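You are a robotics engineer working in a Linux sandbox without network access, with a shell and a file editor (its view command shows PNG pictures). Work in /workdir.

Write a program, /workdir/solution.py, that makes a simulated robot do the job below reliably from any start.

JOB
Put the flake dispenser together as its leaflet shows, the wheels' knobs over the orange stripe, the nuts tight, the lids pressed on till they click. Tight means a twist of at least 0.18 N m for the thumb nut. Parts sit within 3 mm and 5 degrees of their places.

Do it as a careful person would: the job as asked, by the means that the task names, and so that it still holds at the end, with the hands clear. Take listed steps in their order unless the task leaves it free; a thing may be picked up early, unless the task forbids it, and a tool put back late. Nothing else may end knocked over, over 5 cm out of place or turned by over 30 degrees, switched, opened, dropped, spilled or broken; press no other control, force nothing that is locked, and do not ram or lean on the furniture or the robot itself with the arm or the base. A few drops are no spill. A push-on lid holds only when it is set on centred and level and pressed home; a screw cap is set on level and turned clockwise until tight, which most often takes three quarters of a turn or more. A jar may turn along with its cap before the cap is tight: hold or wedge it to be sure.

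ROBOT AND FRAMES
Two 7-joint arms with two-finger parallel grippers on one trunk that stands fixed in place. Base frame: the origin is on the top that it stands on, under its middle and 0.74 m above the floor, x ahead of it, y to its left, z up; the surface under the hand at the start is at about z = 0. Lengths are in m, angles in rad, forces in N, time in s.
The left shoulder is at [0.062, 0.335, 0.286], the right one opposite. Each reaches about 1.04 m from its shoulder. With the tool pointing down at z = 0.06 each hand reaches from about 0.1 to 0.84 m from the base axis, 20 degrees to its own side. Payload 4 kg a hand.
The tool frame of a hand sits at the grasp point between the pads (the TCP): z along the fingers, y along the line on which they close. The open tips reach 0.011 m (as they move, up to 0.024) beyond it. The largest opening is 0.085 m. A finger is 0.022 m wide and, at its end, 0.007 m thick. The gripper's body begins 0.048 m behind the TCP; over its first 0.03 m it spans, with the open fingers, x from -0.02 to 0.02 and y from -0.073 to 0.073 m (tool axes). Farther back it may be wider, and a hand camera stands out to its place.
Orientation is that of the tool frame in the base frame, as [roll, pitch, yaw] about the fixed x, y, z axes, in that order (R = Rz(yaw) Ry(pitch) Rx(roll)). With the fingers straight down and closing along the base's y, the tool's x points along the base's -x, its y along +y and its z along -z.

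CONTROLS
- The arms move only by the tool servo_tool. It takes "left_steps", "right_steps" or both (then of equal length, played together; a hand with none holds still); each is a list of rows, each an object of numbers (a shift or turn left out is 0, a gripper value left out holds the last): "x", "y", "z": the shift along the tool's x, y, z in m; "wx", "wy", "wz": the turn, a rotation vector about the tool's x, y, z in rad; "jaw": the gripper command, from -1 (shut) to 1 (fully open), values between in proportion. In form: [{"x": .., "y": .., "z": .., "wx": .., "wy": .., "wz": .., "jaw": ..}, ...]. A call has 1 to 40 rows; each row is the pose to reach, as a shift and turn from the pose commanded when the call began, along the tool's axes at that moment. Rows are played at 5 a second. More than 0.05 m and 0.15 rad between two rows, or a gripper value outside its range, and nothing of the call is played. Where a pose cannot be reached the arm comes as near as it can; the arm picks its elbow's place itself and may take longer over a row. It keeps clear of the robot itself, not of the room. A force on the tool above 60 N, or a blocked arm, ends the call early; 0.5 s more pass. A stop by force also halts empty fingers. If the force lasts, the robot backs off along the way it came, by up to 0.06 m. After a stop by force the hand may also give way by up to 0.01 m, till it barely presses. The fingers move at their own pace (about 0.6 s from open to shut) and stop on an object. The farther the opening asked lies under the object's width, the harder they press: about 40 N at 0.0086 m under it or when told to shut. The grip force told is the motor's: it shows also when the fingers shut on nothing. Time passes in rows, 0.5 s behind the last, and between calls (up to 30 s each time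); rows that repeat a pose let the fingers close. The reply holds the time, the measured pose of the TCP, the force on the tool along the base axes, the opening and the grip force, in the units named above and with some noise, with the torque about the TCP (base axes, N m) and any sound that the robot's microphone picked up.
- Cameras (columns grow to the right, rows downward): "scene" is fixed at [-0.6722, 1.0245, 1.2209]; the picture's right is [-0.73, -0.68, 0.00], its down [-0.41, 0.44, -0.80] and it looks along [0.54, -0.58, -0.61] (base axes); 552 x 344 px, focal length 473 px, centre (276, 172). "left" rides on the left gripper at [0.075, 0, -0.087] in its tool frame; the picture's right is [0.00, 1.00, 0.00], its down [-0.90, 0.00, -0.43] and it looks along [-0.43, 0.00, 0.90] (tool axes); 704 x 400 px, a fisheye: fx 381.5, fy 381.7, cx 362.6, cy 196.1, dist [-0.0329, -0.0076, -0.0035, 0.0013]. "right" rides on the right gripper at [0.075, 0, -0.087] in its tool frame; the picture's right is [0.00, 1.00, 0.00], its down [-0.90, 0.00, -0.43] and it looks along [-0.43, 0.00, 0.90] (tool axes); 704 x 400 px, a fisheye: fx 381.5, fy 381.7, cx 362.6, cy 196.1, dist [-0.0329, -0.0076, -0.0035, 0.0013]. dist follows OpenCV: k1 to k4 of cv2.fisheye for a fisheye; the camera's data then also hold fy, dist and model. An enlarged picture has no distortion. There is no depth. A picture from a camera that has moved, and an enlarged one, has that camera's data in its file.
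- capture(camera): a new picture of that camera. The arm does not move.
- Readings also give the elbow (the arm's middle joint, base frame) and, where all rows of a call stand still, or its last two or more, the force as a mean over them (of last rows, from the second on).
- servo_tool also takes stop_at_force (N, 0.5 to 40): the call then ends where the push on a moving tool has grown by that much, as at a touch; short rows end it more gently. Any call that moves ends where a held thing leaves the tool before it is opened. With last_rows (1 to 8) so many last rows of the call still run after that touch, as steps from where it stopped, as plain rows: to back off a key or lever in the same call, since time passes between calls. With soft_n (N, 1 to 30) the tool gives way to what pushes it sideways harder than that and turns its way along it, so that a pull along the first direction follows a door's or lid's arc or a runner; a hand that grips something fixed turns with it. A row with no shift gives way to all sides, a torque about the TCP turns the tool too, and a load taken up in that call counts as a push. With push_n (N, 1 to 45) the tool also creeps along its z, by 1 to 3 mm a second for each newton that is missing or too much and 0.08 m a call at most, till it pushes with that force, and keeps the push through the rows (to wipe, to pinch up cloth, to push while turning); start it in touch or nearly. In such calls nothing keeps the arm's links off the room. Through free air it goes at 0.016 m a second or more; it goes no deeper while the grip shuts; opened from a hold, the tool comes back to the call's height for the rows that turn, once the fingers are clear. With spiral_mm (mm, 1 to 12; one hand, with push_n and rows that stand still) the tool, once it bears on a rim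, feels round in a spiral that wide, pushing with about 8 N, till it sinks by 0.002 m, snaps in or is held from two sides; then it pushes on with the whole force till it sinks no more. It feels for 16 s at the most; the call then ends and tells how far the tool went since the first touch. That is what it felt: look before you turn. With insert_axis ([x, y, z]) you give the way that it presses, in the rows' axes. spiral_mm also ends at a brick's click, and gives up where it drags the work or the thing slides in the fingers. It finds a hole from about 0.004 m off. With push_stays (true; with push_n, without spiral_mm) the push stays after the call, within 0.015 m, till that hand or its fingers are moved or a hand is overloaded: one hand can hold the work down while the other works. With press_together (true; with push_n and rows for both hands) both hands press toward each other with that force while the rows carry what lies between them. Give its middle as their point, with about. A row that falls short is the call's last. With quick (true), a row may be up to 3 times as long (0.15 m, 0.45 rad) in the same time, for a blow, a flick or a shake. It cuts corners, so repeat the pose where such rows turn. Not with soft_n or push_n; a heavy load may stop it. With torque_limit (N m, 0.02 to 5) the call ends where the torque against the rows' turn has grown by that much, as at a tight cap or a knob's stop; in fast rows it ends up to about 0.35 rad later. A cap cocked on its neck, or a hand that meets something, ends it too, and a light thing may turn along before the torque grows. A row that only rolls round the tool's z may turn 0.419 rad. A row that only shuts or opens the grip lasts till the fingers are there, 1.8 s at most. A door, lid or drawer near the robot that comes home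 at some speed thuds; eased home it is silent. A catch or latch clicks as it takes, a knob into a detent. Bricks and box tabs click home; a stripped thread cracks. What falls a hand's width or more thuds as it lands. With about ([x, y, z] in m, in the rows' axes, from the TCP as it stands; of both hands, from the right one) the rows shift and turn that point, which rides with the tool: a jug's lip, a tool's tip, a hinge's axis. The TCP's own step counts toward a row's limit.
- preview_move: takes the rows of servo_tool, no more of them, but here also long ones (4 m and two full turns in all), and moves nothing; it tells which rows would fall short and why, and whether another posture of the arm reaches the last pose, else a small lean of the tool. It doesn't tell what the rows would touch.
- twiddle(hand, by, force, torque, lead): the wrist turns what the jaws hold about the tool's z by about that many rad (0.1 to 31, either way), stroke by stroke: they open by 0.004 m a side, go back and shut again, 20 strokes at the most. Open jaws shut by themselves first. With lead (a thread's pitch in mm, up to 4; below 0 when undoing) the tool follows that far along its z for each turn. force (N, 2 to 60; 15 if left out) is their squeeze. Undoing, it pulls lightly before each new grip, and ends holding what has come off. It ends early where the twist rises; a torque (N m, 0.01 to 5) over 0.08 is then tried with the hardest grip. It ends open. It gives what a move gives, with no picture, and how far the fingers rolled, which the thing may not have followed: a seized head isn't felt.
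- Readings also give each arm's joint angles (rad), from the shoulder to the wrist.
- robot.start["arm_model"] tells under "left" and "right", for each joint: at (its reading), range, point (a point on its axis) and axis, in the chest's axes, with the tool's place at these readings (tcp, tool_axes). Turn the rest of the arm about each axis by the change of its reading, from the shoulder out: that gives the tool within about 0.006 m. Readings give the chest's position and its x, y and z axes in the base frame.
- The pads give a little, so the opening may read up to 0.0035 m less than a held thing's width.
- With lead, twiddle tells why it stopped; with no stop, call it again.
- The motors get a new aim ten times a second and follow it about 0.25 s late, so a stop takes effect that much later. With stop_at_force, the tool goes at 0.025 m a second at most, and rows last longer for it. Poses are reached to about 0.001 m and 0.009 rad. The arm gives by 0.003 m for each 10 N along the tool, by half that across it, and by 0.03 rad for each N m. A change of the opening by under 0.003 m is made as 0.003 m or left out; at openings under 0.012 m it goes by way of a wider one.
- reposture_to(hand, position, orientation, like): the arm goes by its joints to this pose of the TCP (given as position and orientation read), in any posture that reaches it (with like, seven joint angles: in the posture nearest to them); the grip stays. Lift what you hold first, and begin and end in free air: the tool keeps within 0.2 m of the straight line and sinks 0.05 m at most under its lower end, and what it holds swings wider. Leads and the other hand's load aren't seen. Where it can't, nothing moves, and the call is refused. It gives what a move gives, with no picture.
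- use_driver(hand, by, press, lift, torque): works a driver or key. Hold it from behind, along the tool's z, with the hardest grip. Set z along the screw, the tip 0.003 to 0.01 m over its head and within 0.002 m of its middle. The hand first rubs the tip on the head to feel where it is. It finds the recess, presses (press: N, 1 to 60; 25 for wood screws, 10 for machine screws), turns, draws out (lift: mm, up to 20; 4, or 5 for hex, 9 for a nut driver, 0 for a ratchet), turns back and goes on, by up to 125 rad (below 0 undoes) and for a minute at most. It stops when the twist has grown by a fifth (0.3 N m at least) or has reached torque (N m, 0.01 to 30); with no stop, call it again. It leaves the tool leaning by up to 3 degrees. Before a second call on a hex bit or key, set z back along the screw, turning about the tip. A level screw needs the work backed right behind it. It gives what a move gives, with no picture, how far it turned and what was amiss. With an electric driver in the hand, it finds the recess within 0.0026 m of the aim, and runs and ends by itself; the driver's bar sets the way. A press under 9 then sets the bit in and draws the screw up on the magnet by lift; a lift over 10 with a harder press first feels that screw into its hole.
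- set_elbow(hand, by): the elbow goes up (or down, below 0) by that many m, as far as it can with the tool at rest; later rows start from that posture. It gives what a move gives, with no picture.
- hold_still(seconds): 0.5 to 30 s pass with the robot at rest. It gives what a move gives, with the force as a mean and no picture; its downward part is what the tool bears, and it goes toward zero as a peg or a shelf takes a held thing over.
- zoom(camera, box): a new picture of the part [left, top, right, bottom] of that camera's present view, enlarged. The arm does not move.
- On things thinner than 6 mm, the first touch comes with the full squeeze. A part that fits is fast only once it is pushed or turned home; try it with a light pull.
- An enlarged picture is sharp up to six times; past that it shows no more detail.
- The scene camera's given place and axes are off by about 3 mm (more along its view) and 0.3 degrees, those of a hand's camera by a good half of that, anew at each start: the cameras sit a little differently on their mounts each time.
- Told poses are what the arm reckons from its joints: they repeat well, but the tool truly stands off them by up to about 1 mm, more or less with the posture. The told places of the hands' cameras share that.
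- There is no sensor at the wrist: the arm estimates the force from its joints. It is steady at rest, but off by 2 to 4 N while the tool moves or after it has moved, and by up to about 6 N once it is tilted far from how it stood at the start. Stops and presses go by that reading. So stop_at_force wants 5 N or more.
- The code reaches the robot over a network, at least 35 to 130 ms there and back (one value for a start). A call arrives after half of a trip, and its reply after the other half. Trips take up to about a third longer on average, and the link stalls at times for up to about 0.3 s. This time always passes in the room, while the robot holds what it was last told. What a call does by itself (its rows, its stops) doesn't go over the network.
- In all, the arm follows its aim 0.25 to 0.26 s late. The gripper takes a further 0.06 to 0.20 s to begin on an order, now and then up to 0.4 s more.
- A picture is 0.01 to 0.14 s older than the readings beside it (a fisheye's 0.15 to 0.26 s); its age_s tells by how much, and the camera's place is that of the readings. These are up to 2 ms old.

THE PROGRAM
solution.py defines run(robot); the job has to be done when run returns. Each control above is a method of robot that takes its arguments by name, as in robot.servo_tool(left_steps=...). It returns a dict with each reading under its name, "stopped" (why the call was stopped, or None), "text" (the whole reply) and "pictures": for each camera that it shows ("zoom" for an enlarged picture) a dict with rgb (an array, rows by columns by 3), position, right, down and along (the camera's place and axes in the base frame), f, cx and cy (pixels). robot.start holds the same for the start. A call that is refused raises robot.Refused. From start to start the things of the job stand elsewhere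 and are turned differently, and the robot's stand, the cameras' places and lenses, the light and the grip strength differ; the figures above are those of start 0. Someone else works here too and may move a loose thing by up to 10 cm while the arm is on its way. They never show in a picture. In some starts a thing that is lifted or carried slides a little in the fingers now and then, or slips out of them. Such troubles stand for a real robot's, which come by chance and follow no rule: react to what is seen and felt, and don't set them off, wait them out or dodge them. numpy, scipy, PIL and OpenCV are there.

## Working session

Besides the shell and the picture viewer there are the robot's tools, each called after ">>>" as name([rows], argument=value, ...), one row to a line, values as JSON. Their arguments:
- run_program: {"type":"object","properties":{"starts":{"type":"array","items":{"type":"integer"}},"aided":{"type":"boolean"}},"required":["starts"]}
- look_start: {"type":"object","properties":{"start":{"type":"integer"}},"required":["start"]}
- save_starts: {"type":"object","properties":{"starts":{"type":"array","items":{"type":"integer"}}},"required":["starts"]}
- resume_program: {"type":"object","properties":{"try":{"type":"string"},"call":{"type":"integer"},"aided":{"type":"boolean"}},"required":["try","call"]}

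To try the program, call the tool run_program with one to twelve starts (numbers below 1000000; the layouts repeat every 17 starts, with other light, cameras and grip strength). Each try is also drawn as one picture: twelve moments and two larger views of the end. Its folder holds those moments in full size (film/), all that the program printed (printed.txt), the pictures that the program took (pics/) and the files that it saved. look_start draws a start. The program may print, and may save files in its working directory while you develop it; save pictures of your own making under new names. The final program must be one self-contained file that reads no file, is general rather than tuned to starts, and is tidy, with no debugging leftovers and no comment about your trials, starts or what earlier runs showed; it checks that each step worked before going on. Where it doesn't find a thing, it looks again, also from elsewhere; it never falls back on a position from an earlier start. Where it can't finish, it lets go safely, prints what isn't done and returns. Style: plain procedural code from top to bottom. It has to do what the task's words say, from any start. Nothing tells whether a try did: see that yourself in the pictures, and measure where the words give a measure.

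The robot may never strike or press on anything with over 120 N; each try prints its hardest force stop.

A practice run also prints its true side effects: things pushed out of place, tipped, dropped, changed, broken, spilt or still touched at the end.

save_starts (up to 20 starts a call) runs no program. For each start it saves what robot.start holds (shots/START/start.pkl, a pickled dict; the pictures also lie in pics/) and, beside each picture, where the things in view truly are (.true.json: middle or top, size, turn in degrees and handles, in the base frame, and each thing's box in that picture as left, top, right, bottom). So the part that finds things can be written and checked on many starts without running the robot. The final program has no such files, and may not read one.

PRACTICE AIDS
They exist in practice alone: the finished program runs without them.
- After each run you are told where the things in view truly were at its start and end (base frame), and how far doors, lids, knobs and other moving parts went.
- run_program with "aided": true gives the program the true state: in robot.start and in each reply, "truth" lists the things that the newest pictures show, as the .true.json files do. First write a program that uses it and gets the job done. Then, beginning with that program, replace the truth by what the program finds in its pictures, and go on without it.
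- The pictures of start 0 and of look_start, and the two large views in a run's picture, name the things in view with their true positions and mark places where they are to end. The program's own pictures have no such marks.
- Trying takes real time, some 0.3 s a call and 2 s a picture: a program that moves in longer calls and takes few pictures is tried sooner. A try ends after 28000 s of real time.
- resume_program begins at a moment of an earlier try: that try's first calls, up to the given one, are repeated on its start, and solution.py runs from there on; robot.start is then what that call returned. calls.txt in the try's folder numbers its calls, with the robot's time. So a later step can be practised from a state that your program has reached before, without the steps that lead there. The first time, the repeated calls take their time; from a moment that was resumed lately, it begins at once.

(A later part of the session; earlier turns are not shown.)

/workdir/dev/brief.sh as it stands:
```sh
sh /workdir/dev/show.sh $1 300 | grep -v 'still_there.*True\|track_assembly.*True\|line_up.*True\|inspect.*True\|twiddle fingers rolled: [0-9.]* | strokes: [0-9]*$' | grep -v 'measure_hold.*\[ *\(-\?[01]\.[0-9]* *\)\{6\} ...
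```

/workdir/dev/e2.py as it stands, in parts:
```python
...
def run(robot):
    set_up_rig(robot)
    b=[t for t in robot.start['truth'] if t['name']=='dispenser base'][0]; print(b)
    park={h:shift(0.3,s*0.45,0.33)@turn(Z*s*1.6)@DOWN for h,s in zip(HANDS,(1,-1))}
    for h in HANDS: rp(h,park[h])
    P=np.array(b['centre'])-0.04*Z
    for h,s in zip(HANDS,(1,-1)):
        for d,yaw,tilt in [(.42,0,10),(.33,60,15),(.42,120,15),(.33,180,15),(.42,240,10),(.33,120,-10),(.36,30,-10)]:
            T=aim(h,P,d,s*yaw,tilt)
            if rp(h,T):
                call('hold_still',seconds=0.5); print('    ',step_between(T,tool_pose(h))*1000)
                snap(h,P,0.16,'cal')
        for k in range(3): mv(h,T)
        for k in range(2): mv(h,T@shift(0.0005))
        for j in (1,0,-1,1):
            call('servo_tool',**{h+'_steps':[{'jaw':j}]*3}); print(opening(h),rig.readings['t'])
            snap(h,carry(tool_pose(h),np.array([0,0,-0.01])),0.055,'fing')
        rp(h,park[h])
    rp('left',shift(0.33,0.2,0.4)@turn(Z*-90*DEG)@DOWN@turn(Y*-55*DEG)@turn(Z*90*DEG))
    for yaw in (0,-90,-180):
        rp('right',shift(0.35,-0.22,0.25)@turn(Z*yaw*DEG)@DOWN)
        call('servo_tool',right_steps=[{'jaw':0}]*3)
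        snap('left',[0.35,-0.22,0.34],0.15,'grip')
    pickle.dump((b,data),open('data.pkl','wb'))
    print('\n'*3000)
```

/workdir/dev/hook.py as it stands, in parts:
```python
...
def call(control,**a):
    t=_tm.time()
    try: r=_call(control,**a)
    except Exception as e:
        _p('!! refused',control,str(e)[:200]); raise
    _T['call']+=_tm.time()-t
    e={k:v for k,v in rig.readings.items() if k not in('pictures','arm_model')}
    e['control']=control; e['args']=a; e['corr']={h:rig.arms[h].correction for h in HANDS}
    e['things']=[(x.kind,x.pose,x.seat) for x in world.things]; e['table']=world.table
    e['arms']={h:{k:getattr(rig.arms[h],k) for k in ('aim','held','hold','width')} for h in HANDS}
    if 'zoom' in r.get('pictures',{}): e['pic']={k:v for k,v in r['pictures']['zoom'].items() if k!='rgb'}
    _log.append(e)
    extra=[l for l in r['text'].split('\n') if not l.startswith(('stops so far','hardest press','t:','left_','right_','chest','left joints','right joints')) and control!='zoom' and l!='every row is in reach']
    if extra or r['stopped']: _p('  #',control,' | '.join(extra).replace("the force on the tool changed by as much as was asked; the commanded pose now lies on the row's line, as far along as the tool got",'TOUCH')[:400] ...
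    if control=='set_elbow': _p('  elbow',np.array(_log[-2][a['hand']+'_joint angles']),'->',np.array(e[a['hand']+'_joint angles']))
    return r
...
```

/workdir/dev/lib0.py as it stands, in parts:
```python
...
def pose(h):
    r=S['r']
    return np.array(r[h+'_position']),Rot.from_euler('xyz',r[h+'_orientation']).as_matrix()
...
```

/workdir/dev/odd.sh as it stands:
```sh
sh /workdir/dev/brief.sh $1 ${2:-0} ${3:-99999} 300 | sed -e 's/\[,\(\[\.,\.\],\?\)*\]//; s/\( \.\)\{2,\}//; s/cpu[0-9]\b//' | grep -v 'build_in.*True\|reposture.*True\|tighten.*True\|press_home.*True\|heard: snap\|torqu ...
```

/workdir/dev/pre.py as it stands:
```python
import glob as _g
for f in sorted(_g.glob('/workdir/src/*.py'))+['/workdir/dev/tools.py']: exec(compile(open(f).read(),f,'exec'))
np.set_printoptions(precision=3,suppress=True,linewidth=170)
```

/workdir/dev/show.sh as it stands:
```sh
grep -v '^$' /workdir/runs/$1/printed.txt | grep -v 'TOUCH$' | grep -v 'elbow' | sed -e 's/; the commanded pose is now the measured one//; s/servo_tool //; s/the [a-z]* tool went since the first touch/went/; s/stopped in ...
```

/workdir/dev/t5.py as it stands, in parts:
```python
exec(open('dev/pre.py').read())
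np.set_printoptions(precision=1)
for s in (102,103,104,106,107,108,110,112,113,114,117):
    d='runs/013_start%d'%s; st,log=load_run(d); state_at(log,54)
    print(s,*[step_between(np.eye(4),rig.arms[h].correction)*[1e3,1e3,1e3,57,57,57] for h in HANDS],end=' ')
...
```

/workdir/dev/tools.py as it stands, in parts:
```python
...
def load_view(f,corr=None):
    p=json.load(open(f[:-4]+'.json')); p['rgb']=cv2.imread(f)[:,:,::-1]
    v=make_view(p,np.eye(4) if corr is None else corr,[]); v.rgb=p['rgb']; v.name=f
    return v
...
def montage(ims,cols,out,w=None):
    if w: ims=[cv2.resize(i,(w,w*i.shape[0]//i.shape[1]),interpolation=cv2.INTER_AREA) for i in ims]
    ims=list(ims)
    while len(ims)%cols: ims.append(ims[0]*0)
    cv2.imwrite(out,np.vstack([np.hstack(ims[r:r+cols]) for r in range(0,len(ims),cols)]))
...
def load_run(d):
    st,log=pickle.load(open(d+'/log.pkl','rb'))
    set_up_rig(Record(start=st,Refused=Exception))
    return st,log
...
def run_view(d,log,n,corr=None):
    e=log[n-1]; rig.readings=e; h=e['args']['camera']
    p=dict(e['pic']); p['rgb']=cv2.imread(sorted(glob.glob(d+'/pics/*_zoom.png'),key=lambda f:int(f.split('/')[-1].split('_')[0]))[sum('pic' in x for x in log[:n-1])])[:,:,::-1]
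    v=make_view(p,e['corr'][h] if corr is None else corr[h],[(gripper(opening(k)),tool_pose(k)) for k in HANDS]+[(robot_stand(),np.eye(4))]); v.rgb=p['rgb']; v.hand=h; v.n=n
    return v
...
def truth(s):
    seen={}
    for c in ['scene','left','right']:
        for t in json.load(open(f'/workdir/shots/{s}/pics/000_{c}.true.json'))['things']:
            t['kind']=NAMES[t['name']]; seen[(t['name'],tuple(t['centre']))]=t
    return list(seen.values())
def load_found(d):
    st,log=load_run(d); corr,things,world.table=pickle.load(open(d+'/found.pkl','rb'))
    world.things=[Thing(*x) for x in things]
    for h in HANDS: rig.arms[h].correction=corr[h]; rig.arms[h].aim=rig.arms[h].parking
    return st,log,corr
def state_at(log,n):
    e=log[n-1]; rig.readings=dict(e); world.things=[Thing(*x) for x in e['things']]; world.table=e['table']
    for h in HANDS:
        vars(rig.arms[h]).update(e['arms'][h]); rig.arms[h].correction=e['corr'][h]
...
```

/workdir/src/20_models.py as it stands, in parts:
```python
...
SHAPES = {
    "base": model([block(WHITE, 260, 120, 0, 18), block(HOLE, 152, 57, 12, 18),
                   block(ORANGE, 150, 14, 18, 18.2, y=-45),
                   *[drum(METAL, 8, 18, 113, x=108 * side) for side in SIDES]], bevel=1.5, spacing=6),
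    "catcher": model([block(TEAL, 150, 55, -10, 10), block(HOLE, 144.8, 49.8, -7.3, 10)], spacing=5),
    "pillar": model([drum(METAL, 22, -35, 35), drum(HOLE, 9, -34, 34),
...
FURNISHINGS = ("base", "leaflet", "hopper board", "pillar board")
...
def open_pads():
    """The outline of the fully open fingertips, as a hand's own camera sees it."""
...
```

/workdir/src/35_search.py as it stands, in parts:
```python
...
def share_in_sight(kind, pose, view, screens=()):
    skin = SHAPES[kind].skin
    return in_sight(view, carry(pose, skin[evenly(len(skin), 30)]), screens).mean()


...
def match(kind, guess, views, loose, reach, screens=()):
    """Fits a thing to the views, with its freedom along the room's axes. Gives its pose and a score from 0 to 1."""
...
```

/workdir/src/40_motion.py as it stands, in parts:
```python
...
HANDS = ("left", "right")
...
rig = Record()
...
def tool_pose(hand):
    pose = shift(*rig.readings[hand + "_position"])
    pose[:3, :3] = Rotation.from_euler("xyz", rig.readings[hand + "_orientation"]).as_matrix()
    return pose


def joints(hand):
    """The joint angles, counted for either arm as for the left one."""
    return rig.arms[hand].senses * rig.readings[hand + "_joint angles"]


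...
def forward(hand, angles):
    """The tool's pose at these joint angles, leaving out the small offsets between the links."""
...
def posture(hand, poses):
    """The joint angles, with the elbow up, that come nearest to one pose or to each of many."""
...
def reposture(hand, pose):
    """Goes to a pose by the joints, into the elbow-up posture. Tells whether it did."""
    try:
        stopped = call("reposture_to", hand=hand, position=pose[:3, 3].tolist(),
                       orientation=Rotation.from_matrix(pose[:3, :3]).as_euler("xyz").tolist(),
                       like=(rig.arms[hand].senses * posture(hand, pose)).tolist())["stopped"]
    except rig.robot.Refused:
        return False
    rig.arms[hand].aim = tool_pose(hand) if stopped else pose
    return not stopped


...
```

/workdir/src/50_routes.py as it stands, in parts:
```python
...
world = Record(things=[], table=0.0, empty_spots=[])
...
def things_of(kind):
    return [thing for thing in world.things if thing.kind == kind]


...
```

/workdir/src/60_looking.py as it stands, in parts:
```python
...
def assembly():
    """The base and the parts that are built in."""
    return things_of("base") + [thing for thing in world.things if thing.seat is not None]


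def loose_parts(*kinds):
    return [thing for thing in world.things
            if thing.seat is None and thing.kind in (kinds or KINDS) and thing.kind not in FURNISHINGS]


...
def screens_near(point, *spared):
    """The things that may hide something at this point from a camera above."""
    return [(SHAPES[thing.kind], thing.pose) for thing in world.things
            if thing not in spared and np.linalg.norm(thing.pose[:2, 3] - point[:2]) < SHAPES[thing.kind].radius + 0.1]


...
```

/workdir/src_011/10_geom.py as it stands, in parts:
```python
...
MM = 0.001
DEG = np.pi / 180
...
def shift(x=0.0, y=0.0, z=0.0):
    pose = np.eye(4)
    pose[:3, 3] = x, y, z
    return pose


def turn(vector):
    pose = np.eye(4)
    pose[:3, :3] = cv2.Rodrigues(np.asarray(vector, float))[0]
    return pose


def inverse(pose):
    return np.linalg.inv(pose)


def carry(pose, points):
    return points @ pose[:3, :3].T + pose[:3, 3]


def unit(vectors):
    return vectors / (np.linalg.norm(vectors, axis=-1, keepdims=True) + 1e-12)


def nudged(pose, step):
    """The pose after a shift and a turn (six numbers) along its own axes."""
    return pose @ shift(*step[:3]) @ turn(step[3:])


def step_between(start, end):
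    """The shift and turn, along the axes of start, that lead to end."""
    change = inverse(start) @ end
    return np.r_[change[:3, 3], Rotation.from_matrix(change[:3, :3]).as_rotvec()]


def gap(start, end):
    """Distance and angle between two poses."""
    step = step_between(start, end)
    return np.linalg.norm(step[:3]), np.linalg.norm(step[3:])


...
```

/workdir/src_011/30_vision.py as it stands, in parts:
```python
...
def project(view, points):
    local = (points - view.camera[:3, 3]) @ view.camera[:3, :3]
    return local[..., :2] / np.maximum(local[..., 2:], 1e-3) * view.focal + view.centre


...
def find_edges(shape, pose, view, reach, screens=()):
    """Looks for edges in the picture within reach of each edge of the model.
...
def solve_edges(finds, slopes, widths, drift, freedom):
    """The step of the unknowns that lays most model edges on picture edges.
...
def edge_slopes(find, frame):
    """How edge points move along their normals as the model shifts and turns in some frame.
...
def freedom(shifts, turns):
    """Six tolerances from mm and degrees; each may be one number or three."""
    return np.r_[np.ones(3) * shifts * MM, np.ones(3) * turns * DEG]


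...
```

View /workdir/v/a.png

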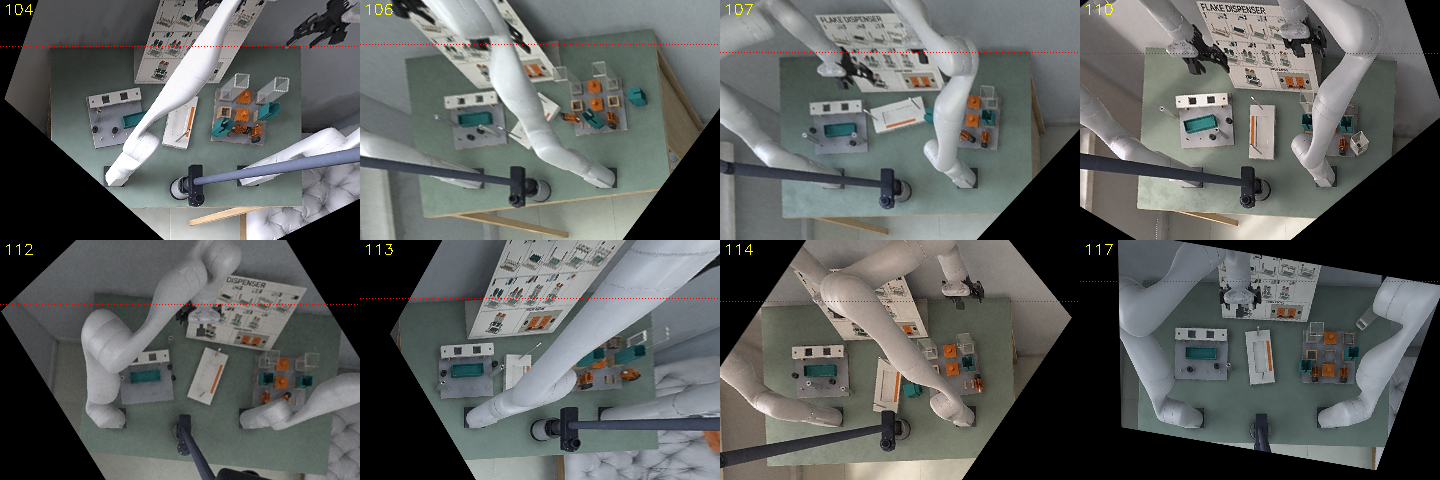

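```bash
cd /workdir && cat > dev/t6.py <<'EOF'
exec(open('dev/pre.py').read())
np.set_printoptions(precision=1)
ims=[]
for s in (104,106,107,110,112,114):
    st,log=load_run('runs/013_start%d'%s); state_at(log,54); lf=things_of('leaflet')[0]
    F=shift(*lf.pose[:2,3])@turn(Z*np.arctan2(-lf.pose[1,2],-lf.pose[0,2]))
    v=load_view('shots/%d/pics/000_scene.png'%s)
    xs=np.arange(.5,-1.3,-.01); ys=np.arange(2,-2,-.01)
    P=carry(F,np.dstack([*np.meshgrid(xs,ys,indexing='ij'),np.full((len(xs),len(ys)),-.745)]))
    im=cv2.remap(np.ascontiguousarray(v.rgb[:,:,::-1]),project(v,P).astype(np.float32),None,cv2.INTER_LINEAR)
    im[39,::4]=(0,0,255); im[::4,100]=(0,0,255); im[::4,300]=(0,0,255); cv2.putText(im,str(s),(3,14),0,.5,(0,255,255)); ims.append(im)
montage(ims,3,'v/a.png')
print([t['centre'] for t in truth(27) if t['kind']=='leaflet'], rig.arms['left'].links, rig.arms['left'].limits.T)
st,log=load_run('runs/013_start117')
for n in range(150,210):
    e=log[n-1]; rig.readings=e
    if 'right_steps' in e['args'] and np.abs(joints('right')-rig.arms['right'].senses*log[n-2]['right_joint angles']).max()>.25 or e['control'] in('set_elbow','reposture_to'): print(n,e['control'][:5],(tool_pose('right')[:3,3]*1000).round(),joints('right'),posture('right',tool_pose('right')))
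EOF
python3 dev/t6.py; sh dev/brief.sh 013_start117 120 207 | grep 'pick\|put'
```

```text
[] [0.4 0.3 0.3] [[-3.1 -2.2 -3.1  0.  -3.1 -2.  -3.1]
 [ 3.1  2.2  3.1  2.5  3.1  2.   3.1]]
151 servo [ 446. -238.  183.] [ 0.1  0.4  0.5  1.8 -0.2  0.9 -1.7] [-0.2  0.3  0.   1.9 -0.   0.9 -1.9]
152 servo [ 359. -456.  238.] [ 0.6  0.1  0.2  2.  -0.   1.  -1.4] [ 0.4  0.1  0.   2.  -0.   1.1 -1.4]
153 servo [ 211. -540.  287.] [ 0.8 -0.1 -0.1  2.  -0.   1.2 -0.9] [ 1.  -0.1  0.   2.   0.   1.2 -1. ]
193 servo [ 606. -377.  261.] [ 0.2  0.3  0.2  1.8 -0.4  0.5 -0.5] [ 0.   0.3  0.   1.9 -0.2  0.5 -0.7]
194 servo [566.  46. 177.] [-0.2  0.6  0.5  1.9 -0.4 -0.1 -0.5] [-0.5  0.6  0.   1.9  2.   0.3 -2.7]
195 servo [269. 321.  77.] [-0.5  1.2  0.8  1.8 -0.6 -0.3 -0.5] [-1.   1.   0.   1.8 -1.  -0.8  0.4]
199 servo [254. 477.  17.] [-0.8  1.4  0.8  1.2 -0.6 -0.1 -0.5] [-1.2  1.2  0.   1.2  2.1  0.6 -2.5]
203 set_e [254. 477. 103.] [-1.   1.1  0.3  1.3 -1.3 -0.4  0.7] [-1.2  1.1  0.   1.3  1.9  0.5 -2.3]
204 servo [500. 274. 145.] [-0.6  0.9  0.1  1.5 -1.6 -0.6  1. ] [-0.7  0.9  0.   1.5  1.6  0.7 -2.2]
205 servo [ 588. -135.  202.] [-0.2  0.5 -0.2  1.8 -2.  -0.9  1.3] [-0.   0.5  0.   1.8  1.   0.8 -1.8]
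206 servo [ 373. -472.  260.] [ 0.   0.1 -0.7  2.  -2.8 -1.1  1.9] [ 0.7  0.1  0.   2.   0.3  1.1 -1.2]
207 servo [ 210. -540.  286.] [ 1.9 -0.1  0.8  2.  -3.1 -1.2  2.1] [ 0.9 -0.1  0.   2.  -0.   1.2 -0.9]
208 servo [ 416. -296.  222.] [ 2.4 -0.7  1.8  1.7 -2.5 -1.5  2.3] [ 0.1  0.3  0.   1.8  0.2  1.2 -0.2]
209 servo [ 393. -104.  192.] [ 2.1 -0.8  1.9  1.6 -2.3 -1.7  2.8] [-0.4  0.5  0.   1.6  0.3  1.3  0.2]
 136 367 pick catcher@[ 266 -540 2] plan(right c10 t0/0 w55/75) -> True w 54.7 
 169 446 pick pillar@[307 150 28] plan(left c3 t0/0 w22/42) -> True w 20.4 
 202 525 pick pillar@[256 468 3] plan(right c20 t60/30 w22/42) -> True w 20.4 
```

View /workdir/v/a.png

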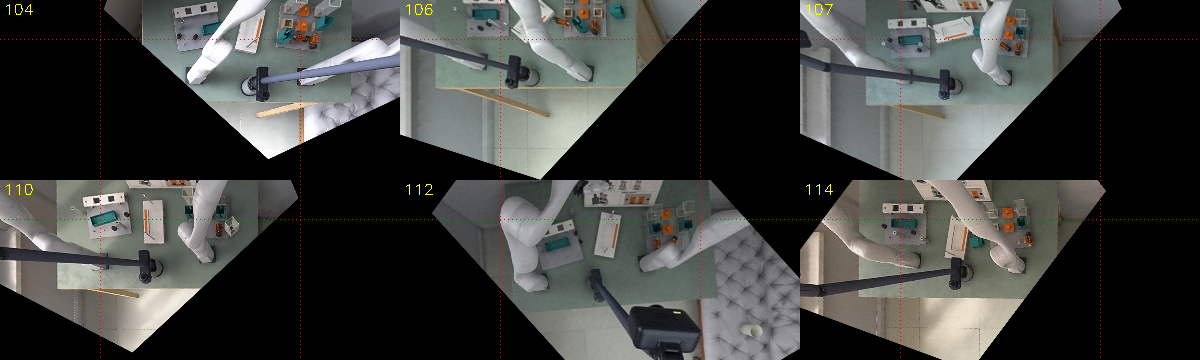

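```bash
cd /workdir && cp -r src src_013
cat dev/detect.py dev/plantest.py dev/sub.py; cat runs/013_*/printed.txt | grep track_assembly | grep -o 'sc [0-9.]*' | awk '{printf "%.1f\n",$2}' | sort | uniq -c | tr '\n' ' '; sh dev/brief.sh 013_start113 | grep -n 'pick nut' | head -3
```

```text
exec(open('dev/pre.py').read())
for a in sys.argv[1:]:
  d=a if '/' in a else sorted(glob.glob(f'runs/01[01]_start{a}'))[-1]; s=int(d.split('start')[1]); st,log=load_run(d); tr=truth(s); world.things=[]; world.table=0
  views=[run_view(d,log,n+1) for n,e in enumerate(log) if 'pic' in e][:18]
  t=time.time(); take_stock(views); t=time.time()-t
  out=['%d'%s]
  for x in world.things:
        ctr=carry(x.pose,SHAPES[x.kind].middle); dd=min([np.linalg.norm(ctr-y['centre']) for y in tr if y['kind']==x.kind] or [-.001])
        sc=match(x.kind,x.pose,best_views(x.kind,x.pose,views),freedom(1,1),0,screens_near(ctr,x))[1]
        tl=gap(x.pose,levelled(x.kind,x.pose))[1]/DEG
        out.append('%s%.2f%s%s'%(x.kind[:3],sc,'' if dd<.0025 else ' BAD%.0f'%(dd*1000),' t%.0f'%tl if tl>.5 else ''))
  print(' '.join(out),[k for k in KINDS if missing(k)],round(t),flush=True)
  pickle.dump(({h:rig.arms[h].correction for h in HANDS},[(x.kind,x.pose) for x in world.things],world.table),open(d+'/found.pkl','wb'))
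exec(open('dev/pre.py').read())
def tl(T): return round(np.arccos(np.clip(-T[2,2],-1,1))/DEG)
def ds(p): return '%s%.0f'%(p.hand[0],p.cost)+(' t%d/%d'%(tl(p.source.pose),tl(p.target.pose)) if tl(p.source.pose)+tl(p.target.pose) else '')
for a in sys.argv[1:]:
  d=a if '/' in a else sorted(glob.glob(f'runs/01[01]_start{a}'))[-1]; load_found(d); out=[a]; T=time.time()
  for step in leaflet_steps(things_of('base')[0]):
            options = [(plan_step(thing, step), thing) for thing in loose_parts(step.kind)]
            plan, thing = min(options, key=lambda option: option[0].cost if option[0] else np.inf)
            s=step.kind[:3]+' '
            for _ in range(3):
              if not plan:
                p=plan_detour(thing,step); s+='DET '+(ds(p) if p else 'NONE')+' '
                if not p: break
                thing.pose=p.target.pose@p.hold; plan=plan_step(thing,step)
            out.append(s+(ds(plan) if plan else 'NONE'))
            thing.pose=place_of(step)[0]; thing.seat=step.seat
  print('|'.join(out),round(time.time()-T),flush=True)
def sub(f,a,b):
    import glob
    f=glob.glob('/workdir/src/%s*'%f)[0] if '/' not in f else f
    s=open(f).read(); assert s.count(a)==1,(f,a,s.count(a)); open(f,'w').write(s.replace(a,b))
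def redef(f,name,text):
    import glob,re
    f=glob.glob('/workdir/src/%s*'%f)[0]
    s=open(f).read(); m=re.search(r'^def %s\(.*?\n\n\n'%name,s,re.S|re.M); assert m,name
    open(f,'w').write(s[:m.start()]+(text.strip('\n')+'\n\n\n' if text else '')+s[m.end():])
      5 0.1       1 0.2       3 0.3       2 0.5      27 0.6      34 0.7      80 0.8      20 0.9 26: 191 450 pick nut@[324 240 4] plan(left c7 t14/0 w28/48) -> True w 27.9 
43: 259 784 pick nut@[129 138 99] plan(right c5 t0/0 w28/48) -> False w 36.7 cpu9
44: 279 850 pick nut@[108 139 98] plan(right c6 t0/0 w28/48) -> True w 27.2 
```

```bash
cd /workdir && cat > dev/t7.py <<'EOF'
exec(open('dev/pre.py').read())
np.set_printoptions(precision=1)
import collections
W=collections.defaultdict(list)
for s in (104,106,107,108,110,112,113,114,117):
    st,log=load_run('runs/013_start%d'%s)
    for n,e in enumerate(log):
        if e['args'].get('stop_at_force')==30:
            h='left' if 'left_steps' in e['args'] else 'right'
            W[log[n+1]['arms'][h]['held']].append(round(e[h+'_force'][2],1))
    if s==113:
        for n,e in enumerate(log):
            if e['control']=='twiddle': h=e['args']['hand']; print(n+1,np.array(log[n-1][h+'_position'])*1000,np.array(e[h+'_position'])*1000,e[h+'_force'],e[h+'_joint angles'])
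for k in W: print(k,min(W[k]),np.median(W[k]),max(W[k]),sorted(W[k])[:4])
# scores of built parts in look_round views
for s,n0 in ((104,581),(112,476),(112,529),(104,439),(108,575),(104,402)):
    d='runs/013_start%d'%s; st,log=load_run(d); ns=[n for n in range(n0-9,n0+1) if 'pic' in log[n-1]][-3:]
    views=[run_view(d,log,n) for n in ns]; state_at(log,n0+1); out=[]
    for p in assembly()[1:]:
        sc=screens_near(p.pose[:3,3],p)
        out.append('%s %.2f/%.2f'%(p.kind[:2],np.mean([share_in_sight(p.kind,p.pose,v,sc) for v in views]),match(p.kind,p.pose,views,freedom(1.5,1),3*MM,sc)[1]))
    print(s,*out)
EOF
python3 dev/t7.py
```

```text
210 [128.7 132.4 126.4] [127.9 134.8 124.7] [1.3, -0.7, -0.4] [0.271, 1.045, -1.88, 2.477, 1.023, 1.342, 2.653]
211 [127.9 134.8 124.7] [127.8 135.9 121.7] [0.9, -1.7, 1.0] [0.335, 1.196, -1.988, 2.489, 1.031, 1.506, 3.054]
212 [127.8 135.9 121.7] [127.6 136.9 120.8] [0.8, -0.9, 0.5] [0.201, 0.347, -1.248, 2.487, 0.595, 0.618, 0.524]
catcher -3.6 -1.2 0.7 [-3.6, -2.9, -2.9, -2.4]
pillar -3.1 -1.15 0.6 [-3.1, -2.0, -1.8, -1.8]
plate -3.7 -1.25 0.3 [-3.7, -2.5, -1.9, -1.6]
nut -8.4 -0.6 0.7 [-8.4, -7.6, -2.3, -2.2]
chute -2.7 -0.6 1.3 [-2.7, -2.6, -2.3, -2.2]
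wheel -2.3 -1.3 0.4 [-2.3, -1.9, -1.8, -1.7]
hopper -3.0 -1.6 0.9 [-3.0, -2.7, -2.5, -2.4]
lid -2.5 -1.15 1.3 [-2.5, -1.8, -1.8, -1.7]
104 ca 0.10/0.73 pi 0.00/0.00 pi 0.00/0.00 pl 0.28/0.71 nu 0.54/0.81 nu 0.40/0.35 ch 0.31/0.12 ch 0.32/0.14 wh 0.22/0.42 wh 0.52/0.27 ho 0.23/0.65 ho 0.77/0.69 li 1.00/0.85
112 ca 0.10/0.69 pi 0.00/0.00 pi 0.00/0.00 pl 0.28/0.62 nu 0.59/0.85 nu 0.38/0.37 ch 0.32/0.12 ch 0.38/0.14 wh 0.17/0.32 wh 0.53/0.30 ho 0.24/0.70 ho 0.74/0.77 li 0.99/0.79
112 ca 0.14/0.64 pi 0.00/0.00 pi 0.00/0.00 pl 0.27/0.72 nu 0.06/0.18 nu 0.61/0.80 ch 0.22/0.18 ch 0.39/0.11 wh 0.39/0.25 wh 0.19/0.49 ho 0.36/0.70 ho 0.24/0.67 li 0.80/0.77 li 1.00/0.85
104 ca 0.27/0.75 pi 0.00/0.00 pi 0.00/0.00 pl 0.37/0.82 nu 0.74/0.82 nu 0.01/0.00 ch 0.72/0.46 ch 0.62/0.70 wh 0.81/0.64
108 ca 0.16/0.67 pi 0.01/0.00 pi 0.00/0.00 pl 0.27/0.85 nu 0.89/0.85 nu 0.00/0.00 ch 0.69/0.42 ch 0.66/0.67 wh 0.88/0.64
104 ca 0.22/0.69 pi 0.00/0.00 pi 0.00/0.00 pl 0.41/0.75 nu 0.00/0.00 nu 0.90/0.75 ch 0.68/0.56 ch 0.97/0.55
```

```bash
cd /workdir && cat > dev/t9.py <<'EOF'
exec(open('dev/pre.py').read())
np.set_printoptions(precision=1)
s=int(sys.argv[1]); d='runs/013_start%d'%s; st,log=load_run(d); tr=truth(s)
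ns=[n+1 for n,e in enumerate(log) if 'pic' in e]
for n in ns[9:18]+list(map(int,sys.argv[2:])):
    v=run_view(d,log,n,{h:np.eye(4) for h in HANDS}); q=joints(v.hand); age=log[n-1]['pic']['age_s']; dt=log[n-2]['t']-log[n-3]['t']; rows=len(log[n-2]['args'].get(v.hand+'_steps',[]))
    state_at(log,54); out=[]; v.camera=v.told@rig.arms[v.hand].correction
    for x in loose_parts('lid','wheel'):
        c=carry(x.pose,SHAPES[x.kind].middle); e=min([np.array(y['centre'])-c for y in tr if y['kind']==x.kind],key=np.linalg.norm); P=shift(*e)@x.pose
        p,sc=match(x.kind,P,[v],freedom([5,5,.01],.01),8*MM,screens_near(c,x))
        if sc>.4: out.append((p-P)[:2,3]*1000)
    print(n,q,(v.camera[:3,3]*100).round(),'lag %.1f'%(dt-rows*.2-.5),*out)
EOF
python3 dev/t9.py 110 829 832 835 842
```

```text
32 [ 1.   0.2  0.   1.7  0.2  1.5 -2.6] [ 27. -52.  41.] lag 0.1 [ 2.3 -0.4] [3.1 0.1] [2.1 0.2]
34 [ 0.8 -0.1  0.2  2.   0.3  1.4 -2.3] [ 27. -32.  41.] lag 0.5 [1.3 0. ] [1.9 0.6] [1.5 0.5] [ 1.1 -0.1]
36 [ 0.5 -0.2  0.6  2.1  0.5  1.3 -1.6] [ 27. -12.  41.] lag 0.3 [-0.3 -0.5] [ 0.7 -0. ] [-0.2 -0.4] [-0.8 -0.6]
38 [ 0.   0.2  1.1  1.8 -0.1  1.3 -1.5] [20. -2. 39.] lag 0.3 [-0.7 -1.5] [-0.1 -1.2]
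41 [ 0.3  0.   0.8  2.   0.1  1.1 -1. ] [ 33. -12.  36.] lag 0.2 [-1.7 -0.9] [-0.8 -0.3] [-1.4 -1.1] [-2.3 -2.7]
44 [-0.5  0.4  0.5  1.4 -0.3  1.3  1.2] [45.  2. 38.] lag 0.1
48 [ 0.6  0.5  1.2  1.6 -0.1  1.1 -1.1] [ 45. -12.  41.] lag 0.2 [-2.4 -2.1] [-1.2 -1.7] [-3.1 -1.8]
50 [ 1.1  0.5  1.2  1.6 -0.2  1.3 -1.5] [ 45. -32.  41.] lag 0.3 [-1.2 -0.7] [-0.1 -0.1] [ 0.1 -0.3] [-1.1 -0.9]
52 [ 1.2  0.8  1.1  1.2 -0.3  1.6 -1.8] [ 45. -52.  41.] lag 0.3 [-0.4 -0.2] [0.5 0.3] [0.3 0. ]
829 [ 1.7 -0.4 -0.1  2.4  0.3  1.1 -1.4] [ 13. -51.  36.] lag 0.2 [0.4 1.2] [1.4 1.4]
832 [ 1.5 -0.1  0.9  2.1  0.1  1.1 -0.2] [ 33. -49.  34.] lag 0.2 [-1.  3.] [-1.2  3.6]
835 [ 0.8 -0.8  0.5  2.4  0.4  1.2  0. ] [ 25. -31.  36.] lag 0.6 [-2.1  4.1] [-1.6  3.8]
842 [ 0.1  0.3 -0.3  2.3  0.   0.8 -0.3] [ 34. -42.  19.] lag 0.4 [-1.9  0.5]
```

```bash
cd /workdir && cat > dev/t10.py <<'EOF'
exec(open('dev/pre.py').read())
np.set_printoptions(precision=2)
def cal(views,marks,padw,reaches,cam=(3,.2)):
    pads=open_pads()
    places = [shift(*thing.pose[:3, 3]) for thing in marks]
    facings = [inverse(place) @ thing.pose for place, thing in zip(places, marks)]
    loose = np.r_[np.tile(freedom(*cam), 2), np.tile(freedom(20, [0.05, 0.05, 5]), len(marks))]
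    drift = np.zeros((2 + len(marks), 6))
    for view in views: view.camera = view.told
    for reach in np.array(reaches) * MM:
        finds, slopes = [], []
        for view in views:
            sights = [(pads, view.told @ inverse(rig.arms[view.hand].mount), unscreened(view), reach)]
            sights += [(SHAPES[thing.kind], thing.pose, view, reach, screens_near(thing.pose[:3, 3], thing) if thing.kind in FURNISHINGS and 0 else ()) for thing in marks]
            for index, sight in enumerate(sights):
                if index and marks[index-1] in view.absent or not index and (not padw or view.n>56): continue
                find = find_edges(*sight)
                if find:
                    if not index: find.weight=find.weight*padw
                    slope = np.zeros((len(find.points), *drift.shape),np.float32)
                    slope[:, HANDS.index(view.hand)] = -edge_slopes(find, inverse(view.camera) @ sight[1])
                    if index: slope[:, 1 + index] = edge_slopes(find, facings[index - 1])
                    finds.append(find); slopes.append(slope.reshape(len(slope), -1))
        drift += solve_edges(finds, slopes, reach * np.geomspace(0.5, 0.2, 8), drift.ravel(), loose).reshape(-1, 6)
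        for thing, place, facing, step in zip(marks, places, facings, drift[2:]): thing.pose = nudged(place, step) @ facing
        for view in views: view.camera = view.told @ nudged(np.eye(4),drift[HANDS.index(view.hand)])
    return drift[:2]*[1e3,1e3,1e3,57,57,57]
for s in sys.argv[1:]:
    d='runs/013_start'+s; st,log,corr=load_found(d); T0=[(x,x.pose) for x in world.things]
    ns=[n+1 for n,e in enumerate(log) if 'pic' in e and not any(a['held'] for a in e['arms'].values())]
    ns=ns[:18]+[n for h in HANDS for n in [m for m in ns[18:] if log[m-1]['args']['camera']==h][:16]]
    views=[run_view(d,log,n) for n in ns]
    for v in views:
        v.rgb=None
        v.absent=[x for x in world.things if share_in_sight(x.kind,x.pose,v)<(.1 if x.kind in FURNISHINGS else .7) or v.n>56 and (x.kind=='base' or not any(k==x.kind and gap(p,x.pose)[0]<.005 for k,p,_ in log[min(v.n+4,len(log)-1)]['things']))]
    F=[x for x in world.things if x.kind in FURNISHINGS and x.kind!='leaflet']; A=F+loose_parts('catcher','plate','lid','chute','wheel')
    def go(*a):
        for x,p in T0: x.pose=p
        return cal(*a)
    R=[10,7,5,3.5,2.5,1.5,1]
    gold=go(views,A,0,R); out=[]
    for marks,w in ((F,1),(F,0),(A,0),(A,.1)):
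        t=time.time(); c=go(views[:18],marks,w,R); out.append(np.linalg.norm((c-gold).reshape(4,3),axis=1))
    print(s,gold.ravel().round(1),'\n   ',*out,round(time.time()-t),flush=True)
EOF
export OMP_NUM_THREADS=1 OPENBLAS_NUM_THREADS=1; for s in 104 106 107 108 113 114 117; do python3 - <<EOF
exec(open('dev/pre.py').read())
d='runs/013_start$s'; st,log=load_run(d); state_at(log,54)
pickle.dump(({h:rig.arms[h].correction for h in HANDS},[(x.kind,x.pose) for x in world.things],world.table),open(d+'/found.pkl','wb'))
EOF
done; python3 dev/t10.py 110 104 106 107 & python3 dev/t10.py 112 108 114 117; wait
```

```text
112 [ 0.9 -1.2 -1.3 -0.1  0.   0.1 -1.3 -0.9 -2.1 -0.   0.   0.2] 
    [0.34 0.1  0.6  0.1 ] [1.39 0.04 1.76 0.25] [1.3  0.06 1.14 0.07] [0.7  0.02 0.84 0.12] 5
110 [-1.2  1.3  0.   0.   0.1  0.2  2.7 -1.8 -4.1 -0.6 -0.2  0.3] 
    [0.9  0.11 3.74 0.39] [2.58 0.11 4.24 0.49] [1.93 0.09 4.45 0.5 ] [1.28 0.13 3.73 0.42] 5
108 [ 0.6 -0.9 -1.2 -0.  -0.   0.1  1.5 -0.3 -1.  -0.2  0.1 -0. ] 
    [1.03 0.2  1.53 0.18] [0.82 0.06 1.8  0.1 ] [1.33 0.12 0.85 0.09] [0.19 0.03 1.48 0.19] 5
104 [-1.2  1.  -1.4  0.1  0.2 -0.1  2.1 -2.1 -0.4 -0.1 -0.1  0.1] 
    [1.29 0.15 1.06 0.13] [1.38 0.16 0.7  0.1 ] [1.24 0.12 0.83 0.08] [1.08 0.14 1.01 0.12] 5
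114 [-0.9 -0.1 -1.1 -0.1 -0.2 -0.2  0.8  2.1 -1.7  0.2 -0.1  0.1] 
    [0.22 0.04 0.84 0.12] [1.15 0.09 1.24 0.14] [0.58 0.07 0.69 0.1 ] [0.3  0.02 0.82 0.12] 5
106 [ 0.9  0.7  1.8 -0.  -0.2 -0.2  2.4  0.7 -1.9 -0.1 -0.1  0.1] 
    [0.62 0.06 0.8  0.07] [0.79 0.08 0.63 0.07] [0.27 0.02 0.14 0.02] [0.61 0.05 0.55 0.06] 5
117 [-0.6 -2.3  1.9 -0.2  0.   0.1  0.5 -0.1 -1.3  0.   0.2  0.1] 
    [1.78 0.07 1.23 0.05] [1.9  0.11 0.7  0.09] [0.86 0.04 0.57 0.07] [1.62 0.06 0.91 0.06] 5
107 [-0.6  2.7 -2.2  0.1 -0.2 -0.   0.3  0.   1.3 -0.   0.1 -0.3] 
    [0.85 0.07 1.19 0.07] [0.73 0.11 0.4  0.06] [0.76 0.12 0.52 0.02] [0.71 0.03 1.07 0.07] 5
```

```bash
cd /workdir && cat > dev/t11.py <<'EOF'
exec(open('dev/pre.py').read())
from scipy.optimize import least_squares
np.set_printoptions(precision=2)
for s,hand in ((110,'right'),(110,'left'),(112,'right'),(108,'right'),(104,'right')):
  d='runs/013_start%d'%s; st,log=load_run(d); tr=truth(s); obs=[]
  ns=[n+1 for n,e in enumerate(log) if 'pic' in e and e['args']['camera']==hand and not e['arms'][hand]['held']][:60]
  for n in ns:
    v=run_view(d,log,n); q=joints(v.hand); state_at(log,54); v.camera=v.told@rig.arms[v.hand].correction
    for x in loose_parts('lid','wheel','nut','catcher'):
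        if not any(k==x.kind and gap(p,x.pose)[0]<.006 for k,p,_ in log[max(n,54)-1]['things']): continue
        c=carry(x.pose,SHAPES[x.kind].middle); e=min([np.array(y['centre'])-c for y in tr if y['kind']==x.kind],key=np.linalg.norm); P=shift(*e)@x.pose
        if share_in_sight(x.kind,P,v)<.9: continue
        p,sc=match(x.kind,P,[v],freedom([5,5,.01],.01),8*MM,screens_near(c,x))
        if sc>.55: obs.append((n,v.told,q,P[:3,3],unit(carry(inverse(v.camera),p[:3,3]))))
  def res(x,mode):
    out=[]
    for n,told,q,P,ray in obs:
        T=told
        if 'j' in mode: T=forward(hand,q+x[10:17]*1e-3)@inverse(forward(hand,q))@told
        T=shift(*x[7:10]*1e-3*('o' in mode))@nudged(T,x[:6]*np.r_[[1e-3]*3,[DEG]*3]); r=T[:3,:3]@(ray*[1,1,1+x[6]/100*('f' in mode)])
        out+=list((T[:3,3]+r*(P[2]-T[2,3])/r[2]-P)[:2]*1000)
    return np.r_[out,x*.1]
  for mode in ('','o','of','oj'):
    r=least_squares(res,np.zeros(17),args=(mode,),loss='soft_l1',f_scale=.5)
    print(s,hand,mode,len(obs),'rms %.2f'%np.sqrt(np.mean(r.fun[:-17]**2)),r.x[:10].round(1),r.x[10:].round(1) if 'j' in mode else '')
EOF
python3 dev/t11.py
```

```text
110 right  79 rms 1.23 [ 1.3  0.5 -3.5 -0.2  0.1  0.2  0.   0.   0.   0. ] 
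110 right o 79 rms 1.08 [ 0.1 -0.1 -5.3 -0.3  0.1  0.2  0.   0.8 -1.2 -2.2] 
110 right of 79 rms 1.08 [ 0.  -0.1 -3.6 -0.3  0.1  0.2 -0.5  0.8 -1.1 -2.2] 
110 right oj 79 rms 0.37 [ 1.2  2.2 -4.   0.1 -0.2  0.5 -0.  -0.2 -0.1 -0.4] [ 2.4 -2.1  1.5  4.  -3.3 -5.5 -2.1]
110 left  40 rms 0.44 [ 0.2  1.1 -0.1 -0.  -0.1  0.2  0.   0.   0.   0. ] 
110 left o 40 rms 0.32 [-0.8  0.9 -0.3 -0.  -0.   0.1  0.  -0.7 -0.2 -0.2] 
110 left of 40 rms 0.31 [-0.7  1.  -1.9 -0.  -0.   0.1  0.5 -0.7 -0.1 -0.2] 
110 left oj 40 rms 0.29 [-1.2  0.6 -0.2 -0.1  0.   0.2 -0.  -0.7  0.  -0.2] [ 1.3 -1.   0.6  1.3 -0.2 -1.2 -0.8]
112 right  70 rms 0.68 [-0.5 -1.4 -1.1 -0.1 -0.1  0.1  0.   0.   0.   0. ] 
112 right o 70 rms 0.58 [-1.2 -0.9 -2.6 -0.1 -0.1  0.2  0.   0.5 -0.1 -1.3] 
112 right of 70 rms 0.58 [-1.2 -0.9 -2.5 -0.1 -0.   0.2 -0.   0.5 -0.1 -1.3] 
112 right oj 70 rms 0.46 [-0.8 -0.7 -1.4 -0.1 -0.1  0.2  0.   0.1  0.1 -0. ] [-0.7  0.  -1.1 -0.1 -0.6 -1.  -0.2]
108 right  55 rms 0.71 [ 1.9  0.7 -1.2 -0.  -0.  -0.1  0.   0.   0.   0. ] 
108 right o 55 rms 0.51 [ 2.3  0.5  0.  -0.1 -0.1 -0.   0.   0.   0.9  0.9] 
108 right of 55 rms 0.51 [ 2.3  0.5  0.1 -0.1 -0.1 -0.  -0.   0.   0.9  0.9] 
108 right oj 55 rms 0.42 [ 2.6 -0.   0.5 -0.2 -0.1 -0.1 -0.  -0.6  0.6  1.5] [ 0.4 -0.   0.5 -0.9  0.7 -0.1  0.8]
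104 right  57 rms 0.59 [ 2.5 -0.9 -0.1 -0.1 -0.2  0.2  0.   0.   0.   0. ] 
104 right o 57 rms 0.43 [ 2.  -1.8 -0.2 -0.1 -0.1  0.2 -0.  -0.8 -0.6  0.3] 
104 right of 57 rms 0.43 [ 2.  -1.8 -0.  -0.1 -0.1  0.2 -0.1 -0.8 -0.6  0.3] 
104 right oj 57 rms 0.37 [ 1.6 -1.9  0.  -0.1 -0.   0.2 -0.  -0.9 -0.   0.4] [-1.2 -0.1 -2.9  0.   0.1 -0.1 -1.3]
```

```bash
cd /workdir && cat > dev/t12.py <<'EOF'
exec(open('dev/pre.py').read())
import os
np.set_printoptions(precision=2)
def skew(h,q,o): return forward(h,q+o)@inverse(forward(h,q))
def cal(views,marks,padw,js,cam=(3,.2),reaches=[10,7,5,3.5,2.5,1.5,1]):
    pads=open_pads()
    places = [shift(*thing.pose[:3, 3]) for thing in marks]
    facings = [inverse(place) @ thing.pose for place, thing in zip(places, marks)]
    loose = np.r_[np.tile(np.r_[freedom(*cam),[js*1e-3]*6], 2), np.tile(freedom(20, [0.05, 0.05, 5]), len(marks))]
    drift = np.zeros((4 + len(marks), 6))
    for view in views:
        view.camera = view.told; view.J=np.array([step_between(view.told,skew(view.hand,view.q,e*1e-3)@view.told)*1e3 for e in np.eye(7)[:6]]).T
    for reach in np.array(reaches) * MM:
        finds, slopes = [], []
        for view in views:
            k=2*HANDS.index(view.hand)
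            sights = [(pads, view.camera @ inverse(nudged(rig.arms[view.hand].mount,drift[k])), unscreened(view), reach)]
            sights += [(SHAPES[thing.kind], thing.pose, view, reach) for thing in marks]
            for index, sight in enumerate(sights):
                if index and marks[index-1] in view.absent: continue
                find = find_edges(*sight)
                if find:
                    if not index: find.weight=find.weight*padw
                    slope = np.zeros((len(find.points), *drift.shape),np.float32)
                    slope[:, k] = -edge_slopes(find, inverse(view.camera) @ sight[1])
                    if index: slope[:, 3 + index] = edge_slopes(find, facings[index - 1]); slope[:,k+1]=slope[:,k]@view.J
                    finds.append(find); slopes.append(slope.reshape(len(slope), -1))
        drift += solve_edges(finds, slopes, reach * np.geomspace(0.5, 0.2, 8), drift.ravel(), loose).reshape(-1, 6)
        for thing, place, facing, step in zip(marks, places, facings, drift[4:]): thing.pose = nudged(place, step) @ facing
        for view in views: k=2*HANDS.index(view.hand); view.camera = skew(view.hand,view.q,np.r_[drift[k+1],0])@nudged(view.told,drift[k])
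    return drift[:4]
for s in sys.argv[1:]:
    d='runs/013_start'+s; st,log=load_run(d); tr=truth(s)
    if not os.path.exists(d+'/obs.pkl'):
      obs=[]
      for hand in HANDS:
        for n in [n+1 for n,e in enumerate(log) if n>56 and 'pic' in e and e['args']['camera']==hand and not e['arms'][hand]['held']][:50]:
          v=run_view(d,log,n); q=joints(v.hand); state_at(log,54); v.camera=v.told@rig.arms[v.hand].correction
          for x in loose_parts('lid','wheel','nut','catcher'):
            if not any(k==x.kind and gap(p,x.pose)[0]<.006 for k,p,_ in log[max(n,54)-1]['things']): continue
            c=carry(x.pose,SHAPES[x.kind].middle); e=min([np.array(y['centre'])-c for y in tr if y['kind']==x.kind],key=np.linalg.norm); P=shift(*e)@x.pose
            if share_in_sight(x.kind,P,v)<.9: continue
            p,sc=match(x.kind,P,[v],freedom([5,5,.01],.01),8*MM,screens_near(c,x))
            if sc>.55: obs.append((hand,v.told,q,P[:3,3],unit(carry(inverse(v.camera),p[:3,3]))))
      pickle.dump(obs,open(d+'/obs.pkl','wb'))
    obs=pickle.load(open(d+'/obs.pkl','rb'))
    def rms(c):
        out={h:[] for h in HANDS}
        for h,told,q,P,ray in obs:
            k=2*HANDS.index(h); T=skew(h,q,np.r_[c[k+1],0])@nudged(told,c[k]); r=T[:3,:3]@ray
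            out[h].append(np.linalg.norm((T[:3,3]+r*(P[2]-T[2,3])/r[2]-P)[:2]*1000))
        return np.array([np.mean(out[h] or [0]) for h in HANDS])
    st,log,corr=load_found(d); T0=[(x,x.pose) for x in world.things]; views=[]
    for n in [n+1 for n,e in enumerate(log) if 'pic' in e][:18]:
        v=run_view(d,log,n); v.q=joints(v.hand); views.append(v)
        v.absent=[x for x in world.things if share_in_sight(x.kind,x.pose,v)<(.1 if x.kind in FURNISHINGS else .7)]
    F=[x for x in world.things if x.kind in FURNISHINGS and x.kind!='leaflet']; A=F+loose_parts('catcher','plate','lid','chute','wheel')
    out=[]
    for a in ((F,1,.001),(F,1,.5),(F,1,2),(A,1,.5),(A,1,2)):
        for x,p in T0: x.pose=p
        out.append(rms(cal(views,*a)))
    print(s,*out,flush=True)
EOF
export OMP_NUM_THREADS=1 OPENBLAS_NUM_THREADS=1; python3 dev/t12.py 110 104 106 107 113 & python3 dev/t12.py 112 108 114 117; wait
```

```text
112 [0.   1.13] [0.   0.73] [0.   0.88] [0.   0.74] [0.   0.88]
110 [0.75 2.45] [0.85 1.02] [1.05 1.29] [0.89 0.95] [1.03 1.11]
108 [0.74 1.21] [0.89 0.91] [0.95 1.08] [0.94 0.96] [1.   1.16]
104 [0.66 1.17] [0.78 1.11] [0.77 0.94] [0.87 1.16] [0.94 1.11]
114 [0.49 0.9 ] [0.46 0.91] [0.45 0.95] [0.49 0.92] [0.51 0.95]
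106 [0.84 0.63] [0.85 0.62] [0.83 0.62] [0.82 0.72] [0.82 0.79]
117 [0.79 0.87] [0.92 1.06] [0.99 1.43] [0.85 1.05] [0.92 1.53]
107 [0.7  0.72] [0.75 0.73] [0.86 0.75] [0.79 0.72] [0.9 0.8]
113 [0.47 1.11] [0.51 0.84] [0.64 0.7 ] [0.55 0.82] [0.75 0.77]
```

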